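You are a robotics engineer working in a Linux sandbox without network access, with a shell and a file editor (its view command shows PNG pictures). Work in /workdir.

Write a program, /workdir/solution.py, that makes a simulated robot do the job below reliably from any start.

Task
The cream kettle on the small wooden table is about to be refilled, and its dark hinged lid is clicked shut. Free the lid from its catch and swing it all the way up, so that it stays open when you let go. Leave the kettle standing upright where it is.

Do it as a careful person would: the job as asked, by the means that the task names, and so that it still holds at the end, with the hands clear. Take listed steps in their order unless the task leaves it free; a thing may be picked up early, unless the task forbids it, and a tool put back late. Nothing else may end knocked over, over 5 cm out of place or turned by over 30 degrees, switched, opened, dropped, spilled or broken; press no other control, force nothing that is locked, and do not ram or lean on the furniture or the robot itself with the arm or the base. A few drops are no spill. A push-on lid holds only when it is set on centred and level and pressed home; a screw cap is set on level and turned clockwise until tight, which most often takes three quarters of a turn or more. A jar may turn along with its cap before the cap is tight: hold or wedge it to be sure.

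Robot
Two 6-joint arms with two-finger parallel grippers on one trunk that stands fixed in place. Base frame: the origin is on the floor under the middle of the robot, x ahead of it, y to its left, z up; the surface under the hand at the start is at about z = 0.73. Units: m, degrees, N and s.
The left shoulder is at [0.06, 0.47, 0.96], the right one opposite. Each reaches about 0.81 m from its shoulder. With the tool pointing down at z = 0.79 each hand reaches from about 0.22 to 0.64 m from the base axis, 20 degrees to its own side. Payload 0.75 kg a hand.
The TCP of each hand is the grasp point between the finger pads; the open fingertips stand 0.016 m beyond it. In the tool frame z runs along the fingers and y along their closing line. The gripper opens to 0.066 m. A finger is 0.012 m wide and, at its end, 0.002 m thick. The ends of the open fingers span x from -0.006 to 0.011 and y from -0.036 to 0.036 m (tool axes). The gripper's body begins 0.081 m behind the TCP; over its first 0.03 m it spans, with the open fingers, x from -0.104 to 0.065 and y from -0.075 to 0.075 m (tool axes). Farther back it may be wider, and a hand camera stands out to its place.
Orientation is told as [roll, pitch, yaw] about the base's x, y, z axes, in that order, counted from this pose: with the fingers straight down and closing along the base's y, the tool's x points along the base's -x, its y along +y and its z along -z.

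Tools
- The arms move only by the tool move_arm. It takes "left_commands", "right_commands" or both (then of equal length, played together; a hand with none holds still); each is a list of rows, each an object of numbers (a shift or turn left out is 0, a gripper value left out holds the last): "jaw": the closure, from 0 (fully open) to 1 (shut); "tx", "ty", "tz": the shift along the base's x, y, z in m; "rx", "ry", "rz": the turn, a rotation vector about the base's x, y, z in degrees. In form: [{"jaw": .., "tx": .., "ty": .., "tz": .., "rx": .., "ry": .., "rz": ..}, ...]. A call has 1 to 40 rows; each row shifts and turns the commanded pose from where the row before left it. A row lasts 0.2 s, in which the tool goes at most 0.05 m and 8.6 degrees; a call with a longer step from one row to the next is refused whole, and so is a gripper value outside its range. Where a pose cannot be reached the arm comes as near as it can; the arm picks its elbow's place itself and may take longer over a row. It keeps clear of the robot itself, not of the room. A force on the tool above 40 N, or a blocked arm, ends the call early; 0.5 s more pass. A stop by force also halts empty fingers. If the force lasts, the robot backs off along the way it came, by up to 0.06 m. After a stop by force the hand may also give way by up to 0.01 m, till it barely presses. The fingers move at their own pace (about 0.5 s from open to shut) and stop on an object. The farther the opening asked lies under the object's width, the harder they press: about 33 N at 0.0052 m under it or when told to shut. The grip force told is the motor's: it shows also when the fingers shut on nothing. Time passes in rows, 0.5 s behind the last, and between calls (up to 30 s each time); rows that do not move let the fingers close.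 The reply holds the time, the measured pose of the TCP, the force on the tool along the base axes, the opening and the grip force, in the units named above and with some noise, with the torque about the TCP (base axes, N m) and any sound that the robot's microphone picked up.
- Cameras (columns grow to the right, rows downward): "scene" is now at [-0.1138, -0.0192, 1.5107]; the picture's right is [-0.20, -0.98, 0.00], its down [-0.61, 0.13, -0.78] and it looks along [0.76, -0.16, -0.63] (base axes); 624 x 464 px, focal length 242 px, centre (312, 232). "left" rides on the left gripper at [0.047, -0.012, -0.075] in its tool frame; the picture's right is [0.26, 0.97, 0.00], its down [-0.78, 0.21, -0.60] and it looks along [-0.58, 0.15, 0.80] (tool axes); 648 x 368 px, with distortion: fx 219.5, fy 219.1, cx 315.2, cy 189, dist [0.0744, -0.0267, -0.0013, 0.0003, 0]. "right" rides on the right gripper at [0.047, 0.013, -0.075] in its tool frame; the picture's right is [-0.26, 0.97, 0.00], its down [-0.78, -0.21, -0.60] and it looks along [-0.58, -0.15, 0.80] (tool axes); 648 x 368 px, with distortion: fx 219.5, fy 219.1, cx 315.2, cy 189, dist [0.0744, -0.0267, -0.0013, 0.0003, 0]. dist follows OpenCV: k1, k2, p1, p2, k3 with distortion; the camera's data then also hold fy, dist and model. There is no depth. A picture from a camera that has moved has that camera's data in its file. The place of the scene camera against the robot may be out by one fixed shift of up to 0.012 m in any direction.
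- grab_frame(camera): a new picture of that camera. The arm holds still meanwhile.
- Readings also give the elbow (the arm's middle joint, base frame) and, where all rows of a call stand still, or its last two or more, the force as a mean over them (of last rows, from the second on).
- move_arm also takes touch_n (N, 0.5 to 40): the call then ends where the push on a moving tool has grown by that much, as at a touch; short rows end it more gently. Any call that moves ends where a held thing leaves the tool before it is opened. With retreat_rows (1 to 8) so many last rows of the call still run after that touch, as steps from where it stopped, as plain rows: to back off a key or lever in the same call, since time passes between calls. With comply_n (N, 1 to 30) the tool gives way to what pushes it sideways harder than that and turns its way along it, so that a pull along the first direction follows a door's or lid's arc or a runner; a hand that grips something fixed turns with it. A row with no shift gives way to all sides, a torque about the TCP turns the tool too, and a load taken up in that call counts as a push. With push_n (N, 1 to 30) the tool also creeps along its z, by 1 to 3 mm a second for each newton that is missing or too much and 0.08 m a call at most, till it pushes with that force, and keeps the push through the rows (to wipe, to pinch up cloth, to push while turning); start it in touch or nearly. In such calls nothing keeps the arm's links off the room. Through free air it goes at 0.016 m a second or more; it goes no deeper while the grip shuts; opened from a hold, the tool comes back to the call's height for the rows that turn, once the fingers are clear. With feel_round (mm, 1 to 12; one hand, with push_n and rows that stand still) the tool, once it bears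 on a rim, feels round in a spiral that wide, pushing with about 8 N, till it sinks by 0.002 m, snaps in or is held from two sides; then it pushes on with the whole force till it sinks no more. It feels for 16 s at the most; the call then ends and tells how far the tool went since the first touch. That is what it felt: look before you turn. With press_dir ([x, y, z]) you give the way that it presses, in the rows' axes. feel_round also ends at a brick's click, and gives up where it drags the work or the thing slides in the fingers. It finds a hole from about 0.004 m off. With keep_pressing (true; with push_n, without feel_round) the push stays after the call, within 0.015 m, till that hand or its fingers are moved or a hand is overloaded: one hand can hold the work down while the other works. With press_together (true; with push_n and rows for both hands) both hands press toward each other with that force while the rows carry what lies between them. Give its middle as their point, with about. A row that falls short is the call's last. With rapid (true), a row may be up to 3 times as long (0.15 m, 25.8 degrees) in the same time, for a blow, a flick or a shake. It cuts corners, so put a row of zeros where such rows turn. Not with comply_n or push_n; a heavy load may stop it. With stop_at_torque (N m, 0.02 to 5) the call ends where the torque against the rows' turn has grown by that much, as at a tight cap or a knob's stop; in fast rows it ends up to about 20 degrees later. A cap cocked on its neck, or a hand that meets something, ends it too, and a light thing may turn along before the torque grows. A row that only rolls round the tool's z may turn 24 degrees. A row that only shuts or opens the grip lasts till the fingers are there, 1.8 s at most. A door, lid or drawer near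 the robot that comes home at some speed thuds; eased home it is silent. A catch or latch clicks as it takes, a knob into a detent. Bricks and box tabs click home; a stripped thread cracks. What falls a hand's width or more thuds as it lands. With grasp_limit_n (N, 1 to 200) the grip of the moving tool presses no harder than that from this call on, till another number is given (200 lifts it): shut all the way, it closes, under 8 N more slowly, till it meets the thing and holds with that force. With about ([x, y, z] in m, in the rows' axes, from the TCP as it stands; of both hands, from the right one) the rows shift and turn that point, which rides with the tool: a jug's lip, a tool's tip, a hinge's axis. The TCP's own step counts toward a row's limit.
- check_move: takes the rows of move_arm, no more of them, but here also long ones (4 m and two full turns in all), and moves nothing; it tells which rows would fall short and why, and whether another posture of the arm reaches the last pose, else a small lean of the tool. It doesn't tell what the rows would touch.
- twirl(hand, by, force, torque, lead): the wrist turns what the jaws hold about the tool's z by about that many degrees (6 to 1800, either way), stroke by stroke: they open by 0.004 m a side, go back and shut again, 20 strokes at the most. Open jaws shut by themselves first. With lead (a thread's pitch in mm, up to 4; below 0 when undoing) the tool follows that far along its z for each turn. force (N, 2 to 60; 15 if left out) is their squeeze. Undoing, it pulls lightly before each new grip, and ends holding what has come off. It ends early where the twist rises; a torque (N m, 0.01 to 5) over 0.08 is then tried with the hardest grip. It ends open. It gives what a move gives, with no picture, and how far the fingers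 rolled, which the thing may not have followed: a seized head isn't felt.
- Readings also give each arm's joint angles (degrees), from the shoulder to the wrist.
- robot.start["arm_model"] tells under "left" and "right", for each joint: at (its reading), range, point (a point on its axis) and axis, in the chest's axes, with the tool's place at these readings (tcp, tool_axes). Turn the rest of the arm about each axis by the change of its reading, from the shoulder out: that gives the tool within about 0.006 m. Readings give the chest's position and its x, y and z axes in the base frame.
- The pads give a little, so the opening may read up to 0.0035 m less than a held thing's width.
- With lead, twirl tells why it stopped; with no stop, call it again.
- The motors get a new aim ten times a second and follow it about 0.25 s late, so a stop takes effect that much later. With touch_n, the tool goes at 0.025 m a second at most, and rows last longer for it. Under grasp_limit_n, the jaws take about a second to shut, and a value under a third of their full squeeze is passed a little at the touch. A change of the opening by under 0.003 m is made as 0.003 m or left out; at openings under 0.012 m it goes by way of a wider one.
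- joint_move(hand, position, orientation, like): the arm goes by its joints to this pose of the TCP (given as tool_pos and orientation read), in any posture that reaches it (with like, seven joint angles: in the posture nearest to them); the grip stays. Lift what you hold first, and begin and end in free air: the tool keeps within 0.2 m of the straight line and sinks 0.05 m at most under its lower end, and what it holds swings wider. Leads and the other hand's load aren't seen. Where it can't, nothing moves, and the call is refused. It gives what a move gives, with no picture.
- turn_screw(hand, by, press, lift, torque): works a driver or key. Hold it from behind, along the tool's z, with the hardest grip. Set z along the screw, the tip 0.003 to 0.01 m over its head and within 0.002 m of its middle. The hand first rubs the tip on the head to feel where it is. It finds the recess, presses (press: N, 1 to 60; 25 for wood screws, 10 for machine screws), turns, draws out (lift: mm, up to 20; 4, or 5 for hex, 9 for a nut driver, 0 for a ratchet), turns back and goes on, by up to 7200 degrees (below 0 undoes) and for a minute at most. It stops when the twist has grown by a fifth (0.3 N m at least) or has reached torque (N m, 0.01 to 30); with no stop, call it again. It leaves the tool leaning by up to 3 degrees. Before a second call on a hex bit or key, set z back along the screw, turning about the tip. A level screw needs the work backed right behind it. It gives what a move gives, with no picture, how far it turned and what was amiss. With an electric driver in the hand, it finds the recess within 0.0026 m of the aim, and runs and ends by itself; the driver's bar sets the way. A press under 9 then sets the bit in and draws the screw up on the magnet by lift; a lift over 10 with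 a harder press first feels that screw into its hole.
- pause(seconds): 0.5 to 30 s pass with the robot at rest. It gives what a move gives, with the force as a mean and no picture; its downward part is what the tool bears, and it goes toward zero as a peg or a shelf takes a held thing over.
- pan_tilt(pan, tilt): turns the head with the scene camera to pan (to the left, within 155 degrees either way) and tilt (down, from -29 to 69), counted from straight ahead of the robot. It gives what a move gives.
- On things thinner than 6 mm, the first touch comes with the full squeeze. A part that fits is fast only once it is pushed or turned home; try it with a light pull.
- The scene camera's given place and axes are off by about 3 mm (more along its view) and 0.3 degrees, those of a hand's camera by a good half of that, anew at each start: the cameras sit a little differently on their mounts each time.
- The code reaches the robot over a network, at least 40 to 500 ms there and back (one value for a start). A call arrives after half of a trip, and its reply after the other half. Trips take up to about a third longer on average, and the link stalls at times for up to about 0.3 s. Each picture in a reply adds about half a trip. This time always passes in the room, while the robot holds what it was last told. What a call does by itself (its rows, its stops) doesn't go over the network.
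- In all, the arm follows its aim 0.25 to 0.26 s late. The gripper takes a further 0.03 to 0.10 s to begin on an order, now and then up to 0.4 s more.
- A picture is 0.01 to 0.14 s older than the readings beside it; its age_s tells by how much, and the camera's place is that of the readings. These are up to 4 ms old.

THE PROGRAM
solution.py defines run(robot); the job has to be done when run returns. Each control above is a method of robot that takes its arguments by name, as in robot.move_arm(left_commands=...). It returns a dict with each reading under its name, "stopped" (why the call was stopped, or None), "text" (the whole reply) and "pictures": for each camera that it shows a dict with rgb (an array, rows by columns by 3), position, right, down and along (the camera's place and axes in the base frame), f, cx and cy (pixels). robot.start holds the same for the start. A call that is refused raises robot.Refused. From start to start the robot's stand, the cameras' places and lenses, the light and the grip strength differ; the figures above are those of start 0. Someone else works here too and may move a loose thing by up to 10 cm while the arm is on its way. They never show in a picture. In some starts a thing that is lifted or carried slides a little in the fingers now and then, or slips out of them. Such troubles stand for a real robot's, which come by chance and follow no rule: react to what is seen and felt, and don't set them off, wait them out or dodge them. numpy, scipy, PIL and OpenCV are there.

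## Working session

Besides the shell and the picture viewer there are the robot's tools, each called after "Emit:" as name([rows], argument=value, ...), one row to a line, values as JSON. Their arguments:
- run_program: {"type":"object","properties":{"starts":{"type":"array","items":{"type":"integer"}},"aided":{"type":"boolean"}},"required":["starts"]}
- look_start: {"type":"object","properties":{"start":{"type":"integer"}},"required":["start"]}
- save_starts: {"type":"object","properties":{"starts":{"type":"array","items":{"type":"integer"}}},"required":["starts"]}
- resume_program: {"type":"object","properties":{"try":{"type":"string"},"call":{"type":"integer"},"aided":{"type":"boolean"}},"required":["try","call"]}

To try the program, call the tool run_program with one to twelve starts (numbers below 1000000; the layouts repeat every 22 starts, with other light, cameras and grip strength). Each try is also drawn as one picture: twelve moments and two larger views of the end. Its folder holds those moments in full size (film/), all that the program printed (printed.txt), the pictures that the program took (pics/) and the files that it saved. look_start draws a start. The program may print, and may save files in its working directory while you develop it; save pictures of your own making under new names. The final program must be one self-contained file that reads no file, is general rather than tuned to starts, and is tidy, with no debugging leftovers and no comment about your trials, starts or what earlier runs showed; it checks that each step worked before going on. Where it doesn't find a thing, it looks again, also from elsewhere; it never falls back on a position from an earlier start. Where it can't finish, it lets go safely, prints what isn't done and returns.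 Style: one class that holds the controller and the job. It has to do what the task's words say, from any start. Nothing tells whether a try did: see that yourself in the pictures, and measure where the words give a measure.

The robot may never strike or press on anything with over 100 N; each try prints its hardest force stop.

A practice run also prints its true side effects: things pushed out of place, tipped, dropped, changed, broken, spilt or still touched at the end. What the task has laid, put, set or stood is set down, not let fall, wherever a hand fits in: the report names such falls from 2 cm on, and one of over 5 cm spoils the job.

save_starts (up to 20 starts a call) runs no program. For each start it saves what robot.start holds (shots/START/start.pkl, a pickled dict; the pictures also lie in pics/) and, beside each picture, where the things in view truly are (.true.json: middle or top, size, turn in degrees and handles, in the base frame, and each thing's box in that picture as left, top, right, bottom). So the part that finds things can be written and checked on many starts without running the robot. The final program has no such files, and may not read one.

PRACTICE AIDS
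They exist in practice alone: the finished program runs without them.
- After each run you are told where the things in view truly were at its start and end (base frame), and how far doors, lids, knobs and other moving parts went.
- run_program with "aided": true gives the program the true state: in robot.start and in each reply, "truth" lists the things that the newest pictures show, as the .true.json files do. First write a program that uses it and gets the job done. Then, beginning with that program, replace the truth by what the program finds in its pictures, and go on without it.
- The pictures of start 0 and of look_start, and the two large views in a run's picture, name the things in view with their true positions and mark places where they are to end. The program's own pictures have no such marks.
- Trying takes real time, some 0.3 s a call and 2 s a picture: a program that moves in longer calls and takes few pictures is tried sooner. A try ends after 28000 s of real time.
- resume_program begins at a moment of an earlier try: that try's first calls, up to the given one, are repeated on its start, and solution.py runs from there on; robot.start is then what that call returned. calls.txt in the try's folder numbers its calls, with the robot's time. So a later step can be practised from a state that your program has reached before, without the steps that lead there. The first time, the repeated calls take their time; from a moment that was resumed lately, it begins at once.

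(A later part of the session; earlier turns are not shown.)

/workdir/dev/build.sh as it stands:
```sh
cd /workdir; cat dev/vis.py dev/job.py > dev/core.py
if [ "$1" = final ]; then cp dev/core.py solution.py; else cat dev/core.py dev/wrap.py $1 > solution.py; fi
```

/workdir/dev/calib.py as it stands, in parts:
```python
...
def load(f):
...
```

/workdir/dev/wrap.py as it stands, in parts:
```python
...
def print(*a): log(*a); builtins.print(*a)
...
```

Emit:
run_program(starts=[100,101,102,103,104,105,106,107,108,109,110,111])

```text
start 100: the program ran to its end; ended at 106 s after 58 calls; force stops 0; side effects: none; picture: runs/016_start100/film.png
truly, at the start (base frame, m): kettle lid middle [0.389, -0.032, 0.929], turned to -0.0 degrees (shut 0.0, open 82.0); kettle middle [0.389, -0.004, 0.828], turned 90.0 degrees
truly, at the end (base frame, m): kettle lid middle [0.391, 0.018, 0.986], turned to 81.8 degrees (shut 0.0, open 82.0); kettle middle [0.391, -0.004, 0.828], turned 89.0 degrees
truly, parts that move: kettle lid turns from 0 (shut) to 82 (open) degrees: -0 at the start, -0 to 82 on the way, 81.8 at the end; kettle switch turns from 0 (shut) to 14 (open) degrees: -0 at the start, -0 to -0 on the way, -0 at the end
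Done: the lid stands open at about 79 degrees.

start 101: the program ran to its end; ended at 100 s after 53 calls; force stops 0; side effects: none; picture: runs/016_start101/film.png
truly, at the start (base frame, m): kettle lid middle [0.339, 0.019, 0.929], turned to -0.0 degrees (shut 0.0, open 82.0); kettle middle [0.339, 0.047, 0.828], turned 90.0 degrees; kettle switch middle [0.436, 0.071, 0.752], turned to -0.0 degrees (shut 0.0, open 14.0)
truly, at the end (base frame, m): kettle lid middle [0.345, 0.075, 0.986], turned to 81.8 degrees (shut 0.0, open 82.0); kettle middle [0.345, 0.053, 0.828], turned 89.0 degrees; kettle switch middle [0.442, 0.075, 0.752], turned to 0.0 degrees (shut 0.0, open 14.0)
truly, parts that move: kettle lid turns from 0 (shut) to 82 (open) degrees: -0 at the start, -0 to 82 on the way, 81.8 at the end; kettle switch turns from 0 (shut) to 14 (open) degrees: -0 at the start, -0 to -0 on the way, 0 at the end
Done: the lid stands open at about 78 degrees.

start 102: the program ran to its end; ended at 120 s after 55 calls; force stops 0; side effects: none; picture: runs/016_start102/film.png
truly, at the start (base frame, m): kettle lid middle [0.339, -0.032, 0.929], turned to -0.0 degrees (shut 0.0, open 82.0); kettle middle [0.339, -0.004, 0.828], turned 90.0 degrees; kettle switch middle [0.436, 0.02, 0.752], turned to -0.0 degrees (shut 0.0, open 14.0)
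truly, at the end (base frame, m): kettle lid middle [0.342, 0.02, 0.986], turned to 81.8 degrees (shut 0.0, open 82.0); kettle middle [0.342, -0.002, 0.828], turned 90.0 degrees
truly, parts that move: kettle lid turns from 0 (shut) to 82 (open) degrees: -0 at the start, -0 to 82 on the way, 81.8 at the end; kettle switch turns from 0 (shut) to 14 (open) degrees: -0 at the start, -0 to -0 on the way, 0 at the end
Done: the lid stands open at about 79 degrees.

start 103: the program ran to its end; ended at 115 s after 57 calls; force stops 0; side effects: none; picture: runs/016_start103/film.png
truly, at the start (base frame, m): kettle lid middle [0.339, 0.019, 0.929], turned to -0.0 degrees (shut 0.0, open 82.0); kettle middle [0.339, 0.047, 0.828], turned 90.0 degrees; kettle switch middle [0.436, 0.071, 0.752], turned to -0.0 degrees (shut 0.0, open 14.0)
truly, at the end (base frame, m): kettle lid middle [0.331, 0.074, 0.986], turned to 81.8 degrees (shut 0.0, open 82.0); kettle middle [0.334, 0.052, 0.828], turned 96.0 degrees
truly, parts that move: kettle lid turns from 0 (shut) to 82 (open) degrees: -0 at the start, -0 to 82 on the way, 81.8 at the end; kettle switch turns from 0 (shut) to 14 (open) degrees: -0 at the start, -0 to -0 on the way, 0 at the end
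Done: the lid stands open at about 79 degrees.

start 104: the program ran to its end; ended at 202 s after 95 calls; force stops 0; side effects: none; picture: runs/016_start104/film.png
truly, at the start (base frame, m): kettle lid middle [0.339, -0.032, 0.929], turned to -0.0 degrees (shut 0.0, open 82.0); kettle middle [0.339, -0.004, 0.828], turned 90.0 degrees; kettle switch middle [0.436, 0.02, 0.752], turned to -0.0 degrees (shut 0.0, open 14.0)
truly, at the end (base frame, m): kettle lid middle [0.344, 0.022, 0.986], turned to 81.8 degrees (shut 0.0, open 82.0); kettle middle [0.345, 0.001, 0.828], turned 91.0 degrees
truly, parts that move: kettle lid turns from 0 (shut) to 82 (open) degrees: -0 at the start, -0 to 82 on the way, 81.8 at the end; kettle switch turns from 0 (shut) to 14 (open) degrees: -0 at the start, -0 to -0 on the way, 0 at the end
Starting again: a move ended early: stopped in row 1 (right hand): the held thing left the tool; the commanded pose is now the measured one.
Done: the lid stands open at about 78 degrees.

start 105: the program ran to its end; ended at 119 s after 53 calls; force stops 0; side effects: none; picture: runs/016_start105/film.png
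truly, at the start (base frame, m): kettle lid middle [0.339, 0.018, 0.929], turned to -0.0 degrees (shut 0.0, open 82.0); kettle middle [0.339, 0.046, 0.828], turned 90.0 degrees; kettle switch middle [0.436, 0.07, 0.752], turned to -0.0 degrees (shut 0.0, open 14.0)
truly, at the end (base frame, m): kettle lid middle [0.339, 0.071, 0.986], turned to 81.8 degrees (shut 0.0, open 82.0); kettle middle [0.34, 0.049, 0.828], turned 91.0 degrees; kettle switch middle [0.436, 0.075, 0.752], turned to 0.0 degrees (shut 0.0, open 14.0)
truly, parts that move: kettle lid turns from 0 (shut) to 82 (open) degrees: -0 at the start, -0 to 82 on the way, 81.8 at the end; kettle switch turns from 0 (shut) to 14 (open) degrees: -0 at the start, -0 to -0 on the way, 0 at the end
Done: the lid stands open at about 80 degrees.

start 106: the program ran to its end; ended at 118 s after 55 calls; force stops 0; side effects: none; picture: runs/016_start106/film.png
truly, at the start (base frame, m): kettle lid middle [0.339, -0.032, 0.929], turned to -0.0 degrees (shut 0.0, open 82.0); kettle middle [0.339, -0.004, 0.828], turned 90.0 degrees; kettle switch middle [0.436, 0.02, 0.752], turned to -0.0 degrees (shut 0.0, open 14.0)
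truly, at the end (base frame, m): kettle lid middle [0.34, 0.021, 0.986], turned to 81.8 degrees (shut 0.0, open 82.0); kettle middle [0.341, 0.0, 0.828], turned 90.0 degrees
truly, parts that move: kettle lid turns from 0 (shut) to 82 (open) degrees: -0 at the start, -0 to 82 on the way, 81.8 at the end; kettle switch turns from 0 (shut) to 14 (open) degrees: -0 at the start, -0 to -0 on the way, 0 at the end
Done: the lid stands open at about 79 degrees.

start 107: the program ran to its end; ended at 120 s after 54 calls; force stops 0; side effects: none; picture: runs/016_start107/film.png
truly, at the start (base frame, m): kettle lid middle [0.339, 0.018, 0.929], turned to -0.0 degrees (shut 0.0, open 82.0); kettle middle [0.339, 0.046, 0.828], turned 90.0 degrees; kettle switch middle [0.436, 0.07, 0.752], turned to -0.0 degrees (shut 0.0, open 14.0)
truly, at the end (base frame, m): kettle lid middle [0.339, 0.07, 0.986], turned to 81.8 degrees (shut 0.0, open 82.0); kettle middle [0.339, 0.048, 0.828], turned 91.0 degrees; kettle switch middle [0.436, 0.073, 0.752], turned to 0.0 degrees (shut 0.0, open 14.0)
truly, parts that move: kettle lid turns from 0 (shut) to 82 (open) degrees: -0 at the start, -0 to 82 on the way, 81.8 at the end; kettle switch turns from 0 (shut) to 14 (open) degrees: -0 at the start, -0 to -0 on the way, 0 at the end
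Done: the lid stands open at about 78 degrees.

start 108: the program ran to its end; ended at 109 s after 53 calls; force stops 0; side effects: none; picture: runs/016_start108/film.png
truly, at the start (base frame, m): kettle lid middle [0.339, -0.032, 0.929], turned to -0.0 degrees (shut 0.0, open 82.0); kettle middle [0.339, -0.004, 0.828], turned 90.0 degrees; kettle switch middle [0.436, 0.02, 0.752], turned to -0.0 degrees (shut 0.0, open 14.0)
truly, at the end (base frame, m): kettle lid middle [0.339, 0.02, 0.986], turned to 81.8 degrees (shut 0.0, open 82.0); kettle middle [0.34, -0.001, 0.828], turned 91.0 degrees
truly, parts that move: kettle lid turns from 0 (shut) to 82 (open) degrees: -0 at the start, -0 to 82 on the way, 81.8 at the end; kettle switch turns from 0 (shut) to 14 (open) degrees: -0 at the start, -0 to -0 on the way, 0 at the end
Done: the lid stands open at about 79 degrees.

start 109: the program ran to its end; ended at 114 s after 54 calls; force stops 0; side effects: none; picture: runs/016_start109/film.png
truly, at the start (base frame, m): kettle lid middle [0.339, -0.032, 0.929], turned to -0.0 degrees (shut 0.0, open 82.0); kettle middle [0.339, -0.004, 0.828], turned 90.0 degrees; kettle switch middle [0.436, 0.02, 0.752], turned to -0.0 degrees (shut 0.0, open 14.0)
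truly, at the end (base frame, m): kettle lid middle [0.342, 0.018, 0.986], turned to 81.8 degrees (shut 0.0, open 82.0); kettle middle [0.342, -0.004, 0.828], turned 88.0 degrees
truly, parts that move: kettle lid turns from 0 (shut) to 82 (open) degrees: -0 at the start, -0 to 82 on the way, 81.8 at the end; kettle switch turns from 0 (shut) to 14 (open) degrees: -0 at the start, -0 to -0 on the way, 0 at the end
Done: the lid stands open at about 79 degrees.

start 110: the program ran to its end; ended at 102 s after 54 calls; force stops 0; side effects: none; picture: runs/016_start110/film.png
truly, at the start (base frame, m): kettle lid middle [0.389, -0.032, 0.929], turned to -0.0 degrees (shut 0.0, open 82.0); kettle middle [0.389, -0.004, 0.828], turned 90.0 degrees
truly, at the end (base frame, m): kettle lid middle [0.392, 0.018, 0.986], turned to 81.9 degrees (shut 0.0, open 82.0); kettle middle [0.392, -0.004, 0.828], turned 89.0 degrees
truly, parts that move: kettle lid turns from 0 (shut) to 82 (open) degrees: -0 at the start, -0 to 82 on the way, 81.9 at the end; kettle switch turns from 0 (shut) to 14 (open) degrees: -0 at the start, -0 to -0 on the way, -0 at the end
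Done: the lid stands open at about 79 degrees.

start 111: the program ran to its end; ended at 102 s after 53 calls; force stops 0; side effects: none; picture: runs/016_start111/film.png
truly, at the start (base frame, m): kettle lid middle [0.339, 0.018, 0.929], turned to -0.0 degrees (shut 0.0, open 82.0); kettle middle [0.339, 0.046, 0.828], turned 90.0 degrees; kettle switch middle [0.436, 0.07, 0.752], turned to -0.0 degrees (shut 0.0, open 14.0)
truly, at the end (base frame, m): kettle lid middle [0.339, 0.07, 0.986], turned to 81.8 degrees (shut 0.0, open 82.0); kettle middle [0.34, 0.049, 0.828], turned 90.0 degrees; kettle switch middle [0.436, 0.073, 0.752], turned to 0.0 degrees (shut 0.0, open 14.0)
truly, parts that move: kettle lid turns from 0 (shut) to 82 (open) degrees: -0 at the start, -0 to 82 on the way, 81.8 at the end; kettle switch turns from 0 (shut) to 14 (open) degrees: -0 at the start, -0 to -0 on the way, 0 at the end
Done: the lid stands open at about 79 degrees.
```

```bash
cd /workdir && cp solution.py dev/final_v1.py; sed -n '10,45p' runs/016_start104/calls.txt | cut -c1-200; sh dev/build.sh
```

```text
10 22.4 s grab_frame
11 28.5 s move_arm
12 30.5 s move_arm
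13 32.5 s move_arm
14 34.1 s move_arm
15 35.7 s move_arm
16 37.3 s move_arm
17 38.9 s move_arm
18 40.5 s move_arm
19 42.1 s move_arm
20 43.7 s move_arm
21 48.3 s move_arm
22 48.6 s grab_frame
23 51.6 s move_arm
24 51.9 s grab_frame
25 54.3 s move_arm
26 54.6 s grab_frame
27 57.0 s move_arm
28 58.7 s move_arm
29 61.1 s move_arm
30 62.8 s move_arm
31 64.3 s move_arm
32 66.0 s move_arm
33 67.5 s move_arm
34 69.2 s move_arm
35 70.8 s move_arm
36 72.5 s move_arm
37 73.8 s move_arm
38 75.6 s move_arm
39 77.8 s move_arm
40 80.8 s move_arm
41 83.2 s move_arm
42 85.6 s move_arm
43 90.8 s move_arm
44 96.4 s move_arm
45 96.7 s grab_frame
```

View /workdir/runs/016_start104/film.png

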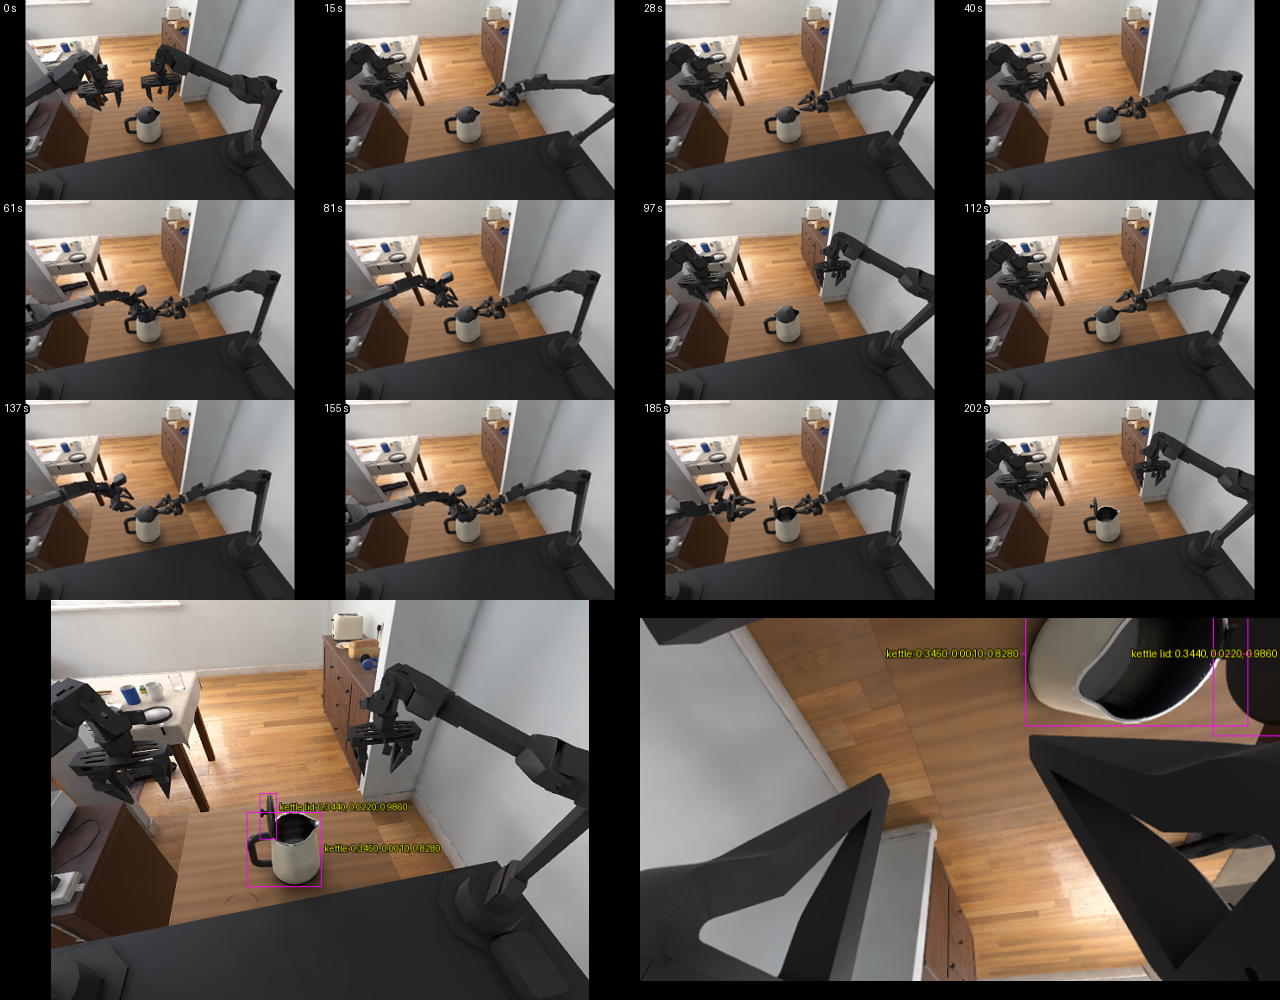

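Emit:
run_program(starts=[104,103], aided=true)

```text
start 104: the program ran to its end; ended at 122 s after 60 calls; force stops 0; side effects: none; picture: runs/017_start104/film.png
truly, at the start (base frame, m): kettle lid middle [0.339, -0.032, 0.929], turned to -0.0 degrees (shut 0.0, open 82.0); kettle middle [0.339, -0.004, 0.828], turned 90.0 degrees; kettle switch middle [0.436, 0.02, 0.752], turned to -0.0 degrees (shut 0.0, open 14.0)
truly, at the end (base frame, m): kettle lid middle [0.339, 0.021, 0.986], turned to 81.8 degrees (shut 0.0, open 82.0); kettle middle [0.34, 0.0, 0.828], turned 92.0 degrees
truly, parts that move: kettle lid turns from 0 (shut) to 82 (open) degrees: -0 at the start, -0 to 82 on the way, 81.8 at the end; kettle switch turns from 0 (shut) to 14 (open) degrees: -0 at the start, -0 to -0 on the way, 0 at the end
Done: the lid stands open at about 78 degrees.

start 103: the program ran to its end; ended at 119 s after 61 calls; force stops 0; side effects: none; picture: runs/017_start103/film.png
truly, at the start (base frame, m): kettle lid middle [0.339, 0.019, 0.929], turned to -0.0 degrees (shut 0.0, open 82.0); kettle middle [0.339, 0.047, 0.828], turned 90.0 degrees; kettle switch middle [0.436, 0.071, 0.752], turned to -0.0 degrees (shut 0.0, open 14.0)
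truly, at the end (base frame, m): kettle lid middle [0.33, 0.075, 0.986], turned to 81.8 degrees (shut 0.0, open 82.0); kettle middle [0.333, 0.053, 0.828], turned 96.0 degrees
truly, parts that move: kettle lid turns from 0 (shut) to 82 (open) degrees: -0 at the start, -0 to 82 on the way, 81.8 at the end; kettle switch turns from 0 (shut) to 14 (open) degrees: -0 at the start, -0 to -0 on the way, 0 at the end
Done: the lid stands open at about 79 degrees.
```

```bash
cd /workdir && python3 dev/margins.py runs/017*; for s in 104 103; do awk '/-- hold_down/{p=1} p' runs/017_start$s/log.txt | grep -v felt | cut -c1-135 | grep -E "^ *[0-9]+ r |free_catch|swing|let_go|^ *[345][0-9] l"; echo; done; python3 - <<'EOF'
import pickle,glob
for d in sorted(glob.glob('/workdir/runs/01[57]_*')):
    a=pickle.load(open(sorted(glob.glob(d+'/snap*right.pkl'))[-1],'rb'));b=pickle.load(open(sorted(glob.glob(d+'/snap*left.pkl'))[-1],'rb'))
    print(d[14:],a['right_grip_width'],a['right_grasp_force'],'|',b['right_grip_width'],b['right_grasp_force'],b['left_grasp_force'])
EOF
```

```text
017_start103 q sc 0.83 h 0.79 p 0.74 err 19 14 rest [2.1] lead 33 F hold 20 catch 23 swing 21 go 19 w 22.2-22.6 n@stop 2 tilt 1.0 felt 90.5 lag [-1.5, -2.2, -3.0, -3.2, -3.0, -3.0, -3.0, -2.5, -2.5, -1.5, -0.2, 1.0]
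017_start104 q sc 0.85 h 0.82 p 0.78 err  7 10 rest [0.7] lead 39 F hold 26 catch 21 swing 23 go 18 w 22.8-22.8 n@stop 2 tilt 1.0 felt 80.5 lag [1.2, 1.8, 1.5, 2.8, 2.5, 2.8, 3.0, 3.8, 3.0, 3.0, 4.0, 6.8]
 11 r t29 [ 342.8 -114.1  971.2] lead [ 2.5  3.6 -4.5] F [-4 -2  3] w 0.0331  | lid -0.0 k [0.339, -0.004, 0.828] 90.0 0  
 12 r t31 [ 340.3 -100.8  965.9] lead [ 0.9  1.7 -7.7] F [ 3 -1  6] w 0.0331  | lid -0.0 k [0.339, -0.004, 0.828] 90.0 0  
 13 r t33 [ 338.5 -102.5  952.6] lead [ 1.1  1.6 -7.6] F [2 3 6] w 0.0331  | lid -0.0 k [0.339, -0.004, 0.828] 90.0 0  
 14 r t35 [ 338.8 -102.1  947.7] lead [ 0.8  1.2 -7.7] F [1 2 6] w 0.0331  | lid -0.0 k [0.339, -0.004, 0.828] 90.0 0  
 15 r t36 [ 338.3 -102.9  941.9] lead [ 1.3  2.  -6.9] F [0 2 5] w 0.0331  | lid -0.0 k [0.339, -0.004, 0.828] 90.0 0  
 16 r t38 [ 338.8 -102.8  937.9] lead [ 0.8  1.9 -7.9] F [0 3 6] w 0.0331  | lid -0.0 k [0.339, -0.004, 0.828] 90.0 0  
 17 r t39 [ 339.5 -102.2  937.5] lead [  0.1   1.3 -12.5] F [ 0  0 10] w 0.0331  | lid -0.0 k [0.339, -0.004, 0.828] 90.0 0  
 18 r t41 [ 339.9 -101.7  937.5] lead [ -0.3   0.8 -17.5] F [ 0 -2 14] w 0.0334  | lid -0.0 k [0.339, -0.004, 0.828] 90.0 0  
 19 r t42 [ 340.5 -101.   937.4] lead [ -0.9   0.1 -22.4] F [-2 -4 18] w 0.0334  | lid -0.0 k [0.339, -0.004, 0.828] 90.0 0  
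 20 r t44 [ 341.2 -100.4  937.4] lead [ -1.6  -0.5 -27.4] F [-8 -8 23] w 0.0334  | lid -0.0 k [0.339, -0.004, 0.828] 90.0 0  
 30 l t62 [338.3 -42.3 948. ] lead [ 3.7 -4.2  1.3] F [-12  17   0] w 0.0228  | lid -0.0 k [0.339, -0.003, 0.828] 90.0 0  
-- free_catch
 32 l t64 [338.2 -42.2 948. ] lead [ 3.8 -3.3  6.3] F [-12  14  -4] w 0.0228  | lid 0.0 k [0.34, -0.003, 0.828] 90.0 0  
 33 l t66 [338.2 -42.  948.2] lead [ 3.8 -2.5 11.1] F [-10   9  -8] w 0.0228  | lid 0.1 k [0.34, -0.003, 0.828] 90.0 0  
 34 l t68 [338.4 -41.3 948.4] lead [ 3.6 -2.2 15.9] F [ -7   3 -11] w 0.0228  | lid 0.1 k [0.34, -0.003, 0.828] 90.0 0  
 35 l t69 [338.1 -40.4 948.7] lead [ 3.9 -2.1 20.6] F [ -4   1 -12] w 0.0228  | lid 0.1 k [0.339, -0.002, 0.828] 91.0 0  
 36 l t71 [337.6 -39.6 949. ] lead [ 4.5 -1.9 25.3] F [ -5   0 -15] w 0.0228  | lid 0.1 k [0.339, -0.002, 0.828] 91.0 0  
 37 l t72 [337.2 -38.9 949.5] lead [ 4.9 -1.6 29.8] F [  2  -9 -15] w 0.0228  | lid 0.1 k [0.339, -0.001, 0.828] 92.0 1  
 38 l t74 [337.  -38.5 949.7] lead [ 5.1 -1.  34.6] F [ -1  -7 -18] w 0.0228  | lid 0.2 k [0.338, -0.001, 0.829] 92.0 1  
 39 l t76 [336.4 -37.8 950.1] lead [ 5.7 -0.7 39.2] F [ -1  -7 -20] w 0.0228  | lid 0.2 k [0.338, 0.0, 0.829] 92.0 1  
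 40 l t77 [339.4 -34.3 963.1] lead [ 2.7 -3.2 31.2] F [  0   0 -12] w 0.0228  | lid 11.1 k [0.339, -0.001, 0.829] 92.0 0  
-- swing_open
 41 l t80 [337.6 -23.  977.5] lead [ 3.5  1.2 13.3] F [ 12 -18  -2] w 0.0228  | lid 25.0 k [0.34, 0.0, 0.828] 92.0 0  
 42 l t82 [337.1 -11.5 988.6] lead [ 4.2  2.6 12. ] F [  7 -14  -1] w 0.0228  | lid 36.9 k [0.34, 0.0, 0.828] 92.0 0  
 43 l t84 [336.2   3.1 997.6] lead [ 5.3  2.8 10. ] F [  9 -14  -1] w 0.0228  | lid 49.6 k [0.34, 0.0, 0.828] 92.0 0  
 44 l t86 [ 335.5   17.5 1002.3] lead [6.2 4.3 9.1] F [  9 -14  -2] w 0.0228  | lid 61.0 k [0.34, 0.0, 0.828] 92.0 0  
 45 l t88 [ 335.4   22.  1003.3] lead [6.4 3.9 8.5] F [  7 -12  -2] w 0.0228  | lid 64.5 k [0.34, 0.0, 0.828] 92.0 0  
 46 l t89 [ 335.1   26.  1003.8] lead [6.8 4.  8.2] F [  5 -12  -2] w 0.0228  | lid 67.4 k [0.34, 0.0, 0.828] 92.0 0  
 47 l t90 [ 335.2   30.2 1004.2] lead [6.7 4.  7.8] F [  8 -11  -2] w 0.0228  | lid 70.6 k [0.34, 0.0, 0.828] 92.0 0  
 48 l t92 [ 334.9   33.3 1004.3] lead [7.1 5.  7.5] F [  4 -10  -2] w 0.0228  | lid 72.9 k [0.34, 0.0, 0.828] 92.0 0  
 49 l t93 [ 334.5   38.8 1004.4] lead [7.5 3.6 7. ] F [  3 -10  -2] w 0.0228  | lid 76.9 k [0.34, 0.0, 0.828] 92.0 0  
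 50 l t95 [ 334.5   43.2 1003.9] lead [7.6 3.3 6.8] F [ 3 -9 -1] w 0.0228  | lid 80.1 k [0.34, 0.0, 0.828] 92.0 0  
 51 l t96 [ 334.3   45.9 1003.6] lead [7.9 4.6 6.4] F [  3 -11  -2] w 0.0228  | lid 82.0 k [0.34, 0.0, 0.828] 92.0 0  
 52 l t98 [ 333.9   46.3 1003.7] lead [8.3 8.2 5.3] F [  8 -22  -2] w 0.0228  | lid 82.0 k [0.34, 0.0, 0.828] 92.0 0  
-- let_go
 53 l t100 [ 334.    45.9 1003.5] lead [-0.1  0.4  6.2] F [13 -9 -4] w 0.0228  | lid 82.0 k [0.34, 0.0, 0.828] 93.0 0  
 54 l t102 [ 333.1   46.4 1002.3] lead [ 0.8 -0.1  7.4] F [ 5 -5 -4] w 0.0467  | lid 81.9 k [0.34, 0.0, 0.828] 93.0 0  
 55 l t105 [ 338.8  124.6 1026.9] lead [-2.3  0.7  6.9] F [ 12 -10  -5] w 0.0467  | lid 81.9 k [0.34, 0.0, 0.828] 93.0 0  
 56 r t108 [ 337.4 -104.1  978.6] lead [ 2.2  3.2 10.7] F [  0   0 -10] w 0.0331  | lid 81.8 k [0.34, 0.0, 0.828] 92.0 0  
 57 r t110 [ 339.8 -157.1 1005.7] lead [ 0.  -0.2  4.2] F [12  8 -4] w 0.0331  | lid 81.8 k [0.34, 0.0, 0.828] 92.0 0  
 58 l t116 [ 319.4  251.2 1133.4] lead [ 0.6 -1.2 -3.4] F [-11   9 -10] w 0.0657  | lid 81.8 k [0.34, 0.0, 0.828] 92.0 0  
 59 r t122 [ 322.5 -249.4 1123.7] lead [-2.5 -0.6  6.3] F [ 1  1 -8] w 0.0661  | lid 81.8 k [0.34, 0.0, 0.828] 92.0 0  

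 11 r t28 [339.9 -69.5 957.6] lead [ 3.4  4.3 -1.3] F [-5 -4  2] w 0.0331  | lid -0.0 k [0.339, 0.047, 0.828] 90.0 0  
 12 r t31 [335.2 -57.2 950. ] lead [ 3.5  5.6 -1.8] F [-7 -8  3] w 0.0331  | lid -0.0 k [0.339, 0.047, 0.828] 90.0 0  
 13 r t33 [336.6 -54.9 941.5] lead [ 2.2  4.7 -3.9] F [-5 -6  4] w 0.0331  | lid -0.0 k [0.339, 0.047, 0.828] 90.0 0  
 14 r t34 [337.6 -54.6 937.1] lead [ 1.2  4.4 -4.5] F [-3 -3  4] w 0.0331  | lid -0.0 k [0.339, 0.047, 0.828] 90.0 0  
 15 r t36 [338.1 -53.5 933.5] lead [ 0.7  3.3 -5.9] F [-1  1  6] w 0.0331  | lid -0.0 k [0.339, 0.047, 0.828] 90.0 0  
 16 r t37 [338.5 -53.6 928.7] lead [ 0.3  3.4 -6.1] F [1 2 5] w 0.0331  | lid -0.0 k [0.339, 0.047, 0.828] 90.0 0  
 17 r t39 [338.9 -53.3 925.7] lead [-0.1  3.1 -8.1] F [3 2 7] w 0.0331  | lid -0.0 k [0.339, 0.047, 0.828] 90.0 0  
 18 r t40 [339.1 -53.  925.6] lead [ -0.3   2.8 -13. ] F [ 1 -2 10] w 0.0333  | lid -0.0 k [0.339, 0.047, 0.828] 90.0 0  
 19 r t42 [339.9 -52.5 925.5] lead [ -1.1   2.3 -17.9] F [ 0 -6 15] w 0.0334  | lid -0.0 k [0.339, 0.047, 0.828] 90.0 0  
 20 r t43 [340.2 -52.4 925.5] lead [ -1.4   2.2 -22.9] F [-2 -9 18] w 0.0336  | lid -0.0 k [0.339, 0.047, 0.828] 90.0 0  
 30 l t59 [343.5  10.2 967.1] lead [ 2.3 -4.4 -2.2] F [-2  3  4] w 0.0659  | lid -0.0 k [0.34, 0.047, 0.828] 90.0 0  
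 31 l t62 [347.5  10.6 967.8] lead [-1.7 -4.8 -2.9] F [0 5 4] w 0.0226  | lid -0.0 k [0.339, 0.048, 0.828] 91.0 0  
-- free_catch
 33 l t64 [347.5  10.7 967.9] lead [-1.7 -3.9  2. ] F [ 0 -1 -1] w 0.0226  | lid -0.0 k [0.339, 0.048, 0.828] 91.0 0  
 34 l t65 [347.3  10.9 968. ] lead [-1.5 -3.1  6.9] F [-1 -3 -6] w 0.0226  | lid 0.0 k [0.339, 0.048, 0.828] 91.0 0  
 35 l t67 [346.9  11.4 968.5] lead [-1.1 -2.6 11.4] F [ 2 -6 -7] w 0.0226  | lid 0.1 k [0.339, 0.048, 0.828] 91.0 0  
 36 l t68 [346.5  11.9 968.9] lead [-0.7 -2.1 16. ] F [  4 -10 -10] w 0.0226  | lid 0.1 k [0.339, 0.048, 0.828] 91.0 0  
 37 l t70 [346.1  12.8 969.4] lead [-0.3 -2.  20.5] F [  5  -9 -12] w 0.0226  | lid 0.1 k [0.339, 0.049, 0.828] 91.0 1  
 38 l t71 [345.2  13.3 969.7] lead [ 0.7 -1.5 25.2] F [  6 -12 -14] w 0.0226  | lid 0.1 k [0.338, 0.049, 0.829] 91.0 1  
 39 l t73 [344.8  14.1 970.3] lead [ 1.1 -1.3 29.6] F [  6 -14 -16] w 0.0224  | lid 0.1 k [0.338, 0.05, 0.829] 91.0 1  
 40 l t74 [343.6  14.9 971.7] lead [ 2.3 -1.1 33.2] F [  4 -12 -19] w 0.0224  | lid 0.5 k [0.338, 0.05, 0.829] 91.0 1  
 41 l t76 [347.2  19.3 987.2] lead [-1.3 -4.5 22.7] F [  2   0 -10] w 0.0226  | lid 14.5 k [0.339, 0.049, 0.828] 92.0 0  
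-- swing_open
 42 l t79 [ 351.2   35.6 1001.3] lead [-6.8 -3.2 13. ] F [ 16 -13  -3] w 0.0226  | lid 29.2 k [0.34, 0.049, 0.828] 92.0 0  
 43 l t81 [ 351.8   49.7 1010.4] lead [-7.2 -3.6 12.8] F [ 17 -12  -4] w 0.0226  | lid 41.1 k [0.339, 0.049, 0.828] 92.0 0  
 44 l t83 [ 352.1   65.4 1016.7] lead [-7.4 -4.1 12.4] F [ 17 -11  -4] w 0.0226  | lid 53.1 k [0.339, 0.049, 0.828] 92.0 0  
 45 l t85 [ 351.6   81.8 1020. ] lead [-6.7 -4.3 11.7] F [ 18 -10  -5] w 0.0226  | lid 64.9 k [0.338, 0.05, 0.828] 93.0 0  
 46 l t86 [ 351.    85.9 1020.3] lead [-6.1 -4.3 11.5] F [16 -9 -5] w 0.0226  | lid 67.5 k [0.338, 0.05, 0.828] 93.0 0  
 47 l t88 [ 350.2   89.9 1020.2] lead [-5.2 -4.1 11.5] F [15 -8 -5] w 0.0226  | lid 70.3 k [0.338, 0.05, 0.828] 93.0 0  
 48 l t89 [ 348.6   94.1 1020.3] lead [-3.6 -4.2 11.1] F [11 -5 -5] w 0.0226  | lid 73.2 k [0.336, 0.05, 0.829] 94.0 0  
 49 l t90 [ 347.    97.8 1020.5] lead [-1.9 -3.8 10.3] F [ 8 -4 -3] w 0.0224  | lid 76.3 k [0.335, 0.051, 0.829] 95.0 1  
 50 l t92 [ 345.2  102.1 1020.3] lead [-0.1 -4.   9.8] F [ 7 -2 -4] w 0.0224  | lid 79.3 k [0.334, 0.051, 0.829] 95.0 1  
 51 l t93 [ 345.   104.8 1020. ] lead [ 0.2 -2.7  9.3] F [ 4 -5 -4] w 0.0224  | lid 81.4 k [0.334, 0.051, 0.829] 95.0 1  
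 52 l t94 [ 344.6  107.1 1019.1] lead [ 0.6 -1.   9.2] F [ 7 -9 -5] w 0.0224  | lid 82.0 k [0.334, 0.052, 0.829] 95.0 0  
 53 l t96 [ 343.3  109.4 1018.3] lead [2.  0.6 8.8] F [  9 -11  -5] w 0.0222  | lid 82.0 k [0.333, 0.053, 0.828] 96.0 0  
-- let_go
 54 l t97 [ 342.8  109.9 1018.2] lead [ 0.5 -0.5  6.1] F [ 12 -11  -5] w 0.0222  | lid 82.0 k [0.332, 0.053, 0.828] 97.0 0  
 55 l t100 [ 342.1  110.1 1018. ] lead [ 1.2 -0.7  6.3] F [ 9 -5 -2] w 0.0464  | lid 81.8 k [0.333, 0.053, 0.828] 96.0 0  
 56 l t102 [ 342.9  190.  1037.1] lead [-0.  -0.8  4.6] F [12 -6 -3] w 0.0464  | lid 81.8 k [0.333, 0.053, 0.828] 96.0 0  
 57 r t105 [334.2 -55.  964.8] lead [ 4.6  4.8 13.1] F [-1 -2 -9] w 0.0331  | lid 81.8 k [0.333, 0.053, 0.828] 96.0 0  
 58 r t108 [ 336.7 -106.2  996.8] lead [-0.7  0.6  4. ] F [11 10 -4] w 0.0331  | lid 81.8 k [0.333, 0.053, 0.828] 96.0 0  
 59 l t114 [ 317.7  252.5 1131.8] lead [ 2.3 -2.5 -1.8] F [ -9  10 -10] w 0.0659  | lid 81.8 k [0.333, 0.053, 0.828] 96.0 0  
 60 r t119 [ 322.7 -249.8 1125.4] lead [-2.7 -0.2  4.6] F [ 0  1 -7] w 0.0659  | lid 81.8 k [0.333, 0.053, 0.828] 96.0 0  

015_start13 0.0331 0.3 | 0.0328 0.1 21.9
015_start14 0.0333 1.2 | 0.0333 1.3 32.9
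015_start15 0.034 2.4 | 0.0333 1.4 26.9
015_start16 0.0333 1.2 | 0.0331 0.1 33.3
015_start17 0.0336 1.3 | 0.0331 0.3 22.1
015_start18 0.0331 0.1 | 0.0331 0.0 32.9
015_start19 0.0325 0.1 | 0.0328 0.1 33.4
015_start20 0.0338 2.0 | 0.0333 0.6 27.0
015_start21 0.0337 1.5 | 0.0333 1.1 32.5
015_start22 0.0329 0.7 | 0.0329 0.5 31.7
015_start23 0.0328 0.1 | 0.0328 0.0 32.9
015_start24 0.0333 0.6 | 0.0336 1.1 21.2
017_start103 0.0336 2.4 | 0.0333 1.1 31.9
017_start104 0.0334 1.6 | 0.0334 1.7 33.0
```

```bash
cd /workdir; ls; ls dev; cat dev/build.sh; cat dev/job.py
```

```text
dev
pics
runs
shots
solution.py
start0
S.pkl
S2.pkl
base.py
build.sh
calib.py
calib2.py
cam.py
core.py
final_v1.py
job.py
job_v1.py
kin.py
m_left.png
m_right.png
m_scene.png
margins.py
mont.py
show.py
t_all_scene.py
t_blank.py
t_hand.py
t_hold.py
t_lid.py
t_reach.py
t_reach2.py
t_scene.py
tq.py
v.png
v2.png
vis.py
wrap.py
x_fail.py
x_flip.py
x_move.py
cd /workdir; cat dev/vis.py dev/job.py > dev/core.py
if [ "$1" = final ]; then cp dev/core.py solution.py; else cat dev/core.py dev/wrap.py $1 > solution.py; fi


KNOB_DEPTH = 0.007                    # the knob's middle lies this far beyond the TCP
KNOB_WIDTHS = (0.018, 0.026)          # openings that mean a grip across the knob's head

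# The holding hand's TCP in the kettle's frame: where it looks from, and where
# its half-shut fingers lie on the spout's rim, short of the lid.
SPOUT_LOOKS = np.array([(-0.12, 0, 0.30), (-0.10, 0, 0.265), (-0.078, 0, 0.238)])
SPOUT_REST = np.array([-0.069, 0, 0.2025])

# The joints are soft, so a push is set by how far the aim lies beyond the tool.
HOLD_DOWN = 0.016
MOST_PULL = 0.065
SAG = 0.012

HANDS = ("left", "right")
TOOL_DOWN = np.diag([-1, 1, -1])
GOOD_FIT, FAIR_FIT = 0.7, 0.45        # share of the outline that must lie on edges
OPEN_ENOUGH = LID_STOP - 10
ATTEMPTS = 5


class KettleOpener:
    """One hand holds the kettle down by its spout while the other pulls the lid
    off its catch by the knob and swings it to its stop. A step that doesn't work
    raises RuntimeError; the hands then let go and the job starts from a new look."""

    def __init__(self, robot):
        self.robot = robot
        self.reading = robot.start
        self.aim = {hand: self.pose(hand) for hand in HANDS}
        self.puller = self.holder = self.hold_level = None
        self.near = set()
        self.felt_stop = False

    # Moving

    def pose(self, hand):
        angles = Rotation.from_euler("xyz", self.reading[f"{hand}_orientation"], degrees=True)
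        return np.array(self.reading[f"{hand}_tool_pos"]), angles.as_matrix() @ TOOL_DOWN

    def position(self, hand):
        return self.pose(hand)[0]

    def lead(self, hand):
        """How far the hand's aim lies ahead of the hand."""
        return self.aim[hand][0] - self.position(hand)

    def steer(self, hand, poses, step=0.02, jaw=None):
        """Takes the hand's aim through the poses and lets the hand settle."""
        rows = []
        for position, axes in poses:
            shift = position - self.aim[hand][0]
            spin = Rotation.from_matrix(axes @ self.aim[hand][1].T).as_rotvec(degrees=True)
            count = int(max(np.linalg.norm(shift) / step, np.linalg.norm(spin) / (300 * step))) + 1
            rows += [dict(zip(("tx", "ty", "tz", "rx", "ry", "rz"), (np.r_[shift, spin] / count).tolist()))] * count
            self.aim[hand] = position, axes
        rows += [{"tx": 0.0}] * (2 if jaw is None else 5)
        if jaw is not None:
            rows = [dict(row, jaw=jaw) for row in rows]
        for first in range(0, len(rows), 40):
            try:
                self.reading = self.robot.move_arm(**{f"{hand}_commands": rows[first:first + 40]})
            except self.robot.Refused as refusal:
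                self.aim[hand] = self.pose(hand)
                raise RuntimeError(f"a move was refused: {refusal}") from refusal
            if self.reading["stopped"]:
                self.aim = {hand: self.pose(hand) for hand in HANDS}
                raise RuntimeError(f"a move ended early: {self.reading['stopped']}")
            if "out of reach" in self.reading["text"]:
                self.aim[hand] = self.pose(hand)
                raise RuntimeError(f"the {hand} hand cannot reach its place")

    def nudge(self, hand, shift, step=0.01, jaw=None):
        position, axes = self.aim[hand]
        self.steer(hand, [(position + shift, axes)], step, jaw)

    def reach(self, hand, pose, within, step=0.01):
        """Brings the hand itself to the pose, making up for what it trails its aim by."""
        position, axes = pose
        for _ in range(2):
            self.steer(hand, [(position + self.lead(hand), axes)], step)
            miss = np.linalg.norm(position - self.position(hand))
            if miss < within:
                return
        if miss > 2 * within:
            raise RuntimeError(f"the {hand} hand did not get to its place")

    def park(self):
        """Takes the hands out of the head's view. In free air they trail their aim but
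        little, so a long lead means that a stop has put the count of the aim out."""
        for hand, side in zip(HANDS, (1, -1)):
            self.steer(hand, [(np.array([0.32, 0.25 * side, 1.13]), TOOL_DOWN)], jaw=0.0)
            if np.linalg.norm(self.lead(hand)) > 0.015:
                self.aim[hand] = self.pose(hand)

    @staticmethod
    def knob_pose(kettle, angle, standoff=0.0):
        """The pulling hand's pose at the knob. It comes from the handle's side and tilts
        less than the lid does, so that it stays clear of the handle."""
        axes = turn(Y, 45 + 0.45 * min(angle, LID_STOP)) @ np.diag([1, -1, -1])
        point = swung(KNOB, angle) - (KNOB_DEPTH + standoff) * axes[:, 2]
        return to_base(kettle, point), turn(-kettle[SKEW]) @ turn(Z, kettle[YAW]) @ axes

    @staticmethod
    def spout_pose(kettle, point):
        """The holding hand's pose: nearly level, facing the spout, with its camera on top."""
        axes = turn(Y, -70) @ np.diag([1, -1, -1])
        return to_base(kettle, point), turn(-kettle[SKEW]) @ turn(Z, kettle[YAW]) @ axes

    # Looking

    def picture(self, camera):
        picture = self.robot.grab_frame(camera=camera)["pictures"][camera]
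        if camera == "scene":
            return make_view(picture)
        return make_view(picture, (*self.pose(camera), self.reading[f"{camera}_grip_width"]))

    def survey(self):
        """Finds the kettle with the head's camera, turning the head if need be."""
        for direction in (None, (0, 50), (20, 45), (-20, 45)):
            if direction:
                self.reading = self.robot.pan_tilt(pan=direction[0], tilt=direction[1])
            kettle, support = find_on_table(self.picture("scene"))
            if support > GOOD_FIT:
                kettle[LID] = np.clip(kettle[LID], 0, 90) * (kettle[LID] > 3)
                return kettle
        raise RuntimeError("no upright kettle is to be seen")

    def look(self, hand, kettle, first):
        """Where the kettle is as this hand's readings count, from its own camera."""
        shift, skew, reach, enough = (0.014, 3.5, 75, GOOD_FIT) if first else (0.004, 1.2, 21, FAIR_FIT)
        spread = np.array([shift, shift, shift, 0.2, 2 if kettle[LID] > 3 else 0.1, skew, skew, skew])
        for rise in (0, 0.015):
            if rise:
                self.nudge(hand, rise * Z)
            seen, support = find_near(self.picture(hand), kettle, spread, reach)
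            if support > enough and np.linalg.norm(seen[PLACE] - kettle[PLACE]) < 5 * shift:
                return seen
        raise RuntimeError(f"the {hand} camera does not show the kettle where it was")

    def check_unmoved(self, kettle):
        seen, support = find_on_table(self.picture("scene"))
        shift = np.linalg.norm(seen[PLACE] - kettle[PLACE])
        turned = (seen[YAW] - kettle[YAW] + 180) % 360 - 180
        if support > GOOD_FIT and (shift > 0.015 or abs(turned) > 8):
            raise RuntimeError("the kettle has been moved")

    # The steps

    def approach_spout(self, kettle):
        """Brings the holding hand over the spout, looking anew at each stage."""
        hand = self.holder
        self.steer(hand, [self.spout_pose(kettle, SPOUT_LOOKS[0])])
        self.near.add(hand)
        kettle = self.look(hand, kettle, first=True)
        for point in SPOUT_LOOKS[1:]:
            self.reach(hand, self.spout_pose(kettle, point), 0.008)
            kettle = self.look(hand, kettle, first=False)
        return kettle

    def hold_down(self, kettle):
        """Lowers the holding fingers onto the spout's rim until they bear on it."""
        hand = self.holder
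        rest, axes = self.spout_pose(kettle, SPOUT_REST)
        self.nudge(hand, 0, jaw=0.5)
        for height in (0.026, 0.016):
            self.reach(hand, (rest + height * Z, axes), 0.006, step=0.004)
        slack = self.lead(hand)[2]
        while self.lead(hand)[2] > slack - HOLD_DOWN and self.position(hand)[2] > rest[2] - 0.01:
            self.nudge(hand, -0.005 * Z, step=0.003)
        self.hold_level = rest[2]
        self.check_hold()

    def check_hold(self):
        if abs(self.position(self.holder)[2] - self.hold_level) > 0.008:
            raise RuntimeError("the holding fingers do not lie on the spout")

    def grip_knob(self, kettle):
        """Brings the pulling hand to the knob, looking anew at each stage, and grips it."""
        hand = self.puller
        self.steer(hand, [self.knob_pose(kettle, kettle[LID], 0.10)])
        self.near.add(hand)
        kettle = self.look(hand, kettle, first=True)
        for standoff in (0.045, 0.02):
            self.reach(hand, self.knob_pose(kettle, kettle[LID], standoff), 0.008)
            kettle = self.look(hand, kettle, first=False)
        for standoff, within in ((0.009, 0.005), (0, 0.003)):
            self.reach(hand, self.knob_pose(kettle, kettle[LID], standoff), within, step=0.004)
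        self.nudge(hand, 0, jaw=1.0)
        self.check_grip()
        return kettle

    def check_grip(self):
        if not KNOB_WIDTHS[0] < self.reading[f"{self.puller}_grip_width"] < KNOB_WIDTHS[1]:
            raise RuntimeError("the knob is not in the grip")

    def lid_angle(self, kettle):
        """The lid's angle, from where the pulling hand is on its arc."""
        angles = np.arange(-5, 110, 0.25)
        arc = np.array([self.knob_pose(kettle, angle)[0] for angle in angles])
        return angles[np.linalg.norm(arc - self.position(self.puller), axis=1).argmin()]

    def free_catch(self, kettle):
        """Pulls the knob up a little harder each time, without turning, until the lid comes."""
        hand = self.puller
        shut, slack = self.position(hand)[2], self.lead(hand)[2]
        while self.position(hand)[2] < shut + 0.008:
            if self.lead(hand)[2] > slack + MOST_PULL:
                raise RuntimeError("the lid did not come off its catch")
            self.nudge(hand, turn(Z, kettle[YAW]) @ (0.001, 0, 0.005), step=0.003)
            self.check_grip()
            self.check_hold()

    def swing_open(self, kettle):
        """Leads the knob round the hinge until the hand is held up by the lid's stop."""
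        def follow(angles):
            poses = [self.knob_pose(kettle, angle) for angle in angles]
            self.steer(self.puller, [(position + SAG * Z, axes) for position, axes in poses], step=0.005)
            self.check_grip()
            return angles[-1] - self.lid_angle(kettle)

        angle, least_lag = self.lid_angle(kettle) + 3, np.inf
        while angle < LID_STOP + 20:
            angles = angle + 3 * np.arange(1, 5 if angle < LID_STOP - 20 else 2)
            angle, lag = angles[-1], follow(angles)
            if lag > 14:
                break
            if angle > LID_STOP - 20:
                least_lag = min(least_lag, lag)
            if angle - lag > LID_STOP - 14 and lag > least_lag + 3:
                return
        raise RuntimeError("the lid did not come to its stop")

    def let_go(self):
        """Takes the strain off, opens the grip and draws both hands back the way they came."""
        if self.puller in self.near:
            hand = self.puller
            if self.reading[f"{hand}_grip_width"] < KNOB_WIDTHS[1]:
                self.nudge(hand, 0.5 * SAG * Z - self.lead(hand), step=0.003)
                self.nudge(hand, 0, jaw=0.3)
            self.nudge(hand, SAG * Z - 0.08 * self.aim[hand][1][:, 2])
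            self.near.remove(hand)
        if self.holder in self.near:
            hand = self.holder
            self.nudge(hand, (0.04 + SAG - self.lead(hand)[2]) * Z)
            self.nudge(hand, -0.06 * self.aim[hand][1][:, 2])
            self.near.remove(hand)

    def open_lid(self, kettle):
        self.felt_stop = False
        self.puller, self.holder = HANDS if np.sin(np.radians(kettle[YAW])) > 0 else HANDS[::-1]
        at_spout = self.approach_spout(kettle)
        self.check_unmoved(kettle)
        self.hold_down(at_spout)
        at_knob = self.grip_knob(kettle)
        if at_knob[LID] < 10:
            self.free_catch(at_knob)
        self.swing_open(at_knob)
        self.felt_stop = True

    def run(self):
        for attempt in range(ATTEMPTS + 1):
            try:
                self.let_go()
                self.park()
                kettle = self.survey()
                if self.felt_stop and kettle[LID] >= OPEN_ENOUGH:
                    print(f"Done: the lid stands open at about {kettle[LID]:.0f} degrees.")
                    return
                if attempt < ATTEMPTS:
                    self.open_lid(kettle)
            except RuntimeError as trouble:
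                print(f"Starting again: {trouble}.")
        print("Not done: the kettle's lid was not seen standing fully open.")


def run(robot):
    KettleOpener(robot).run()
```

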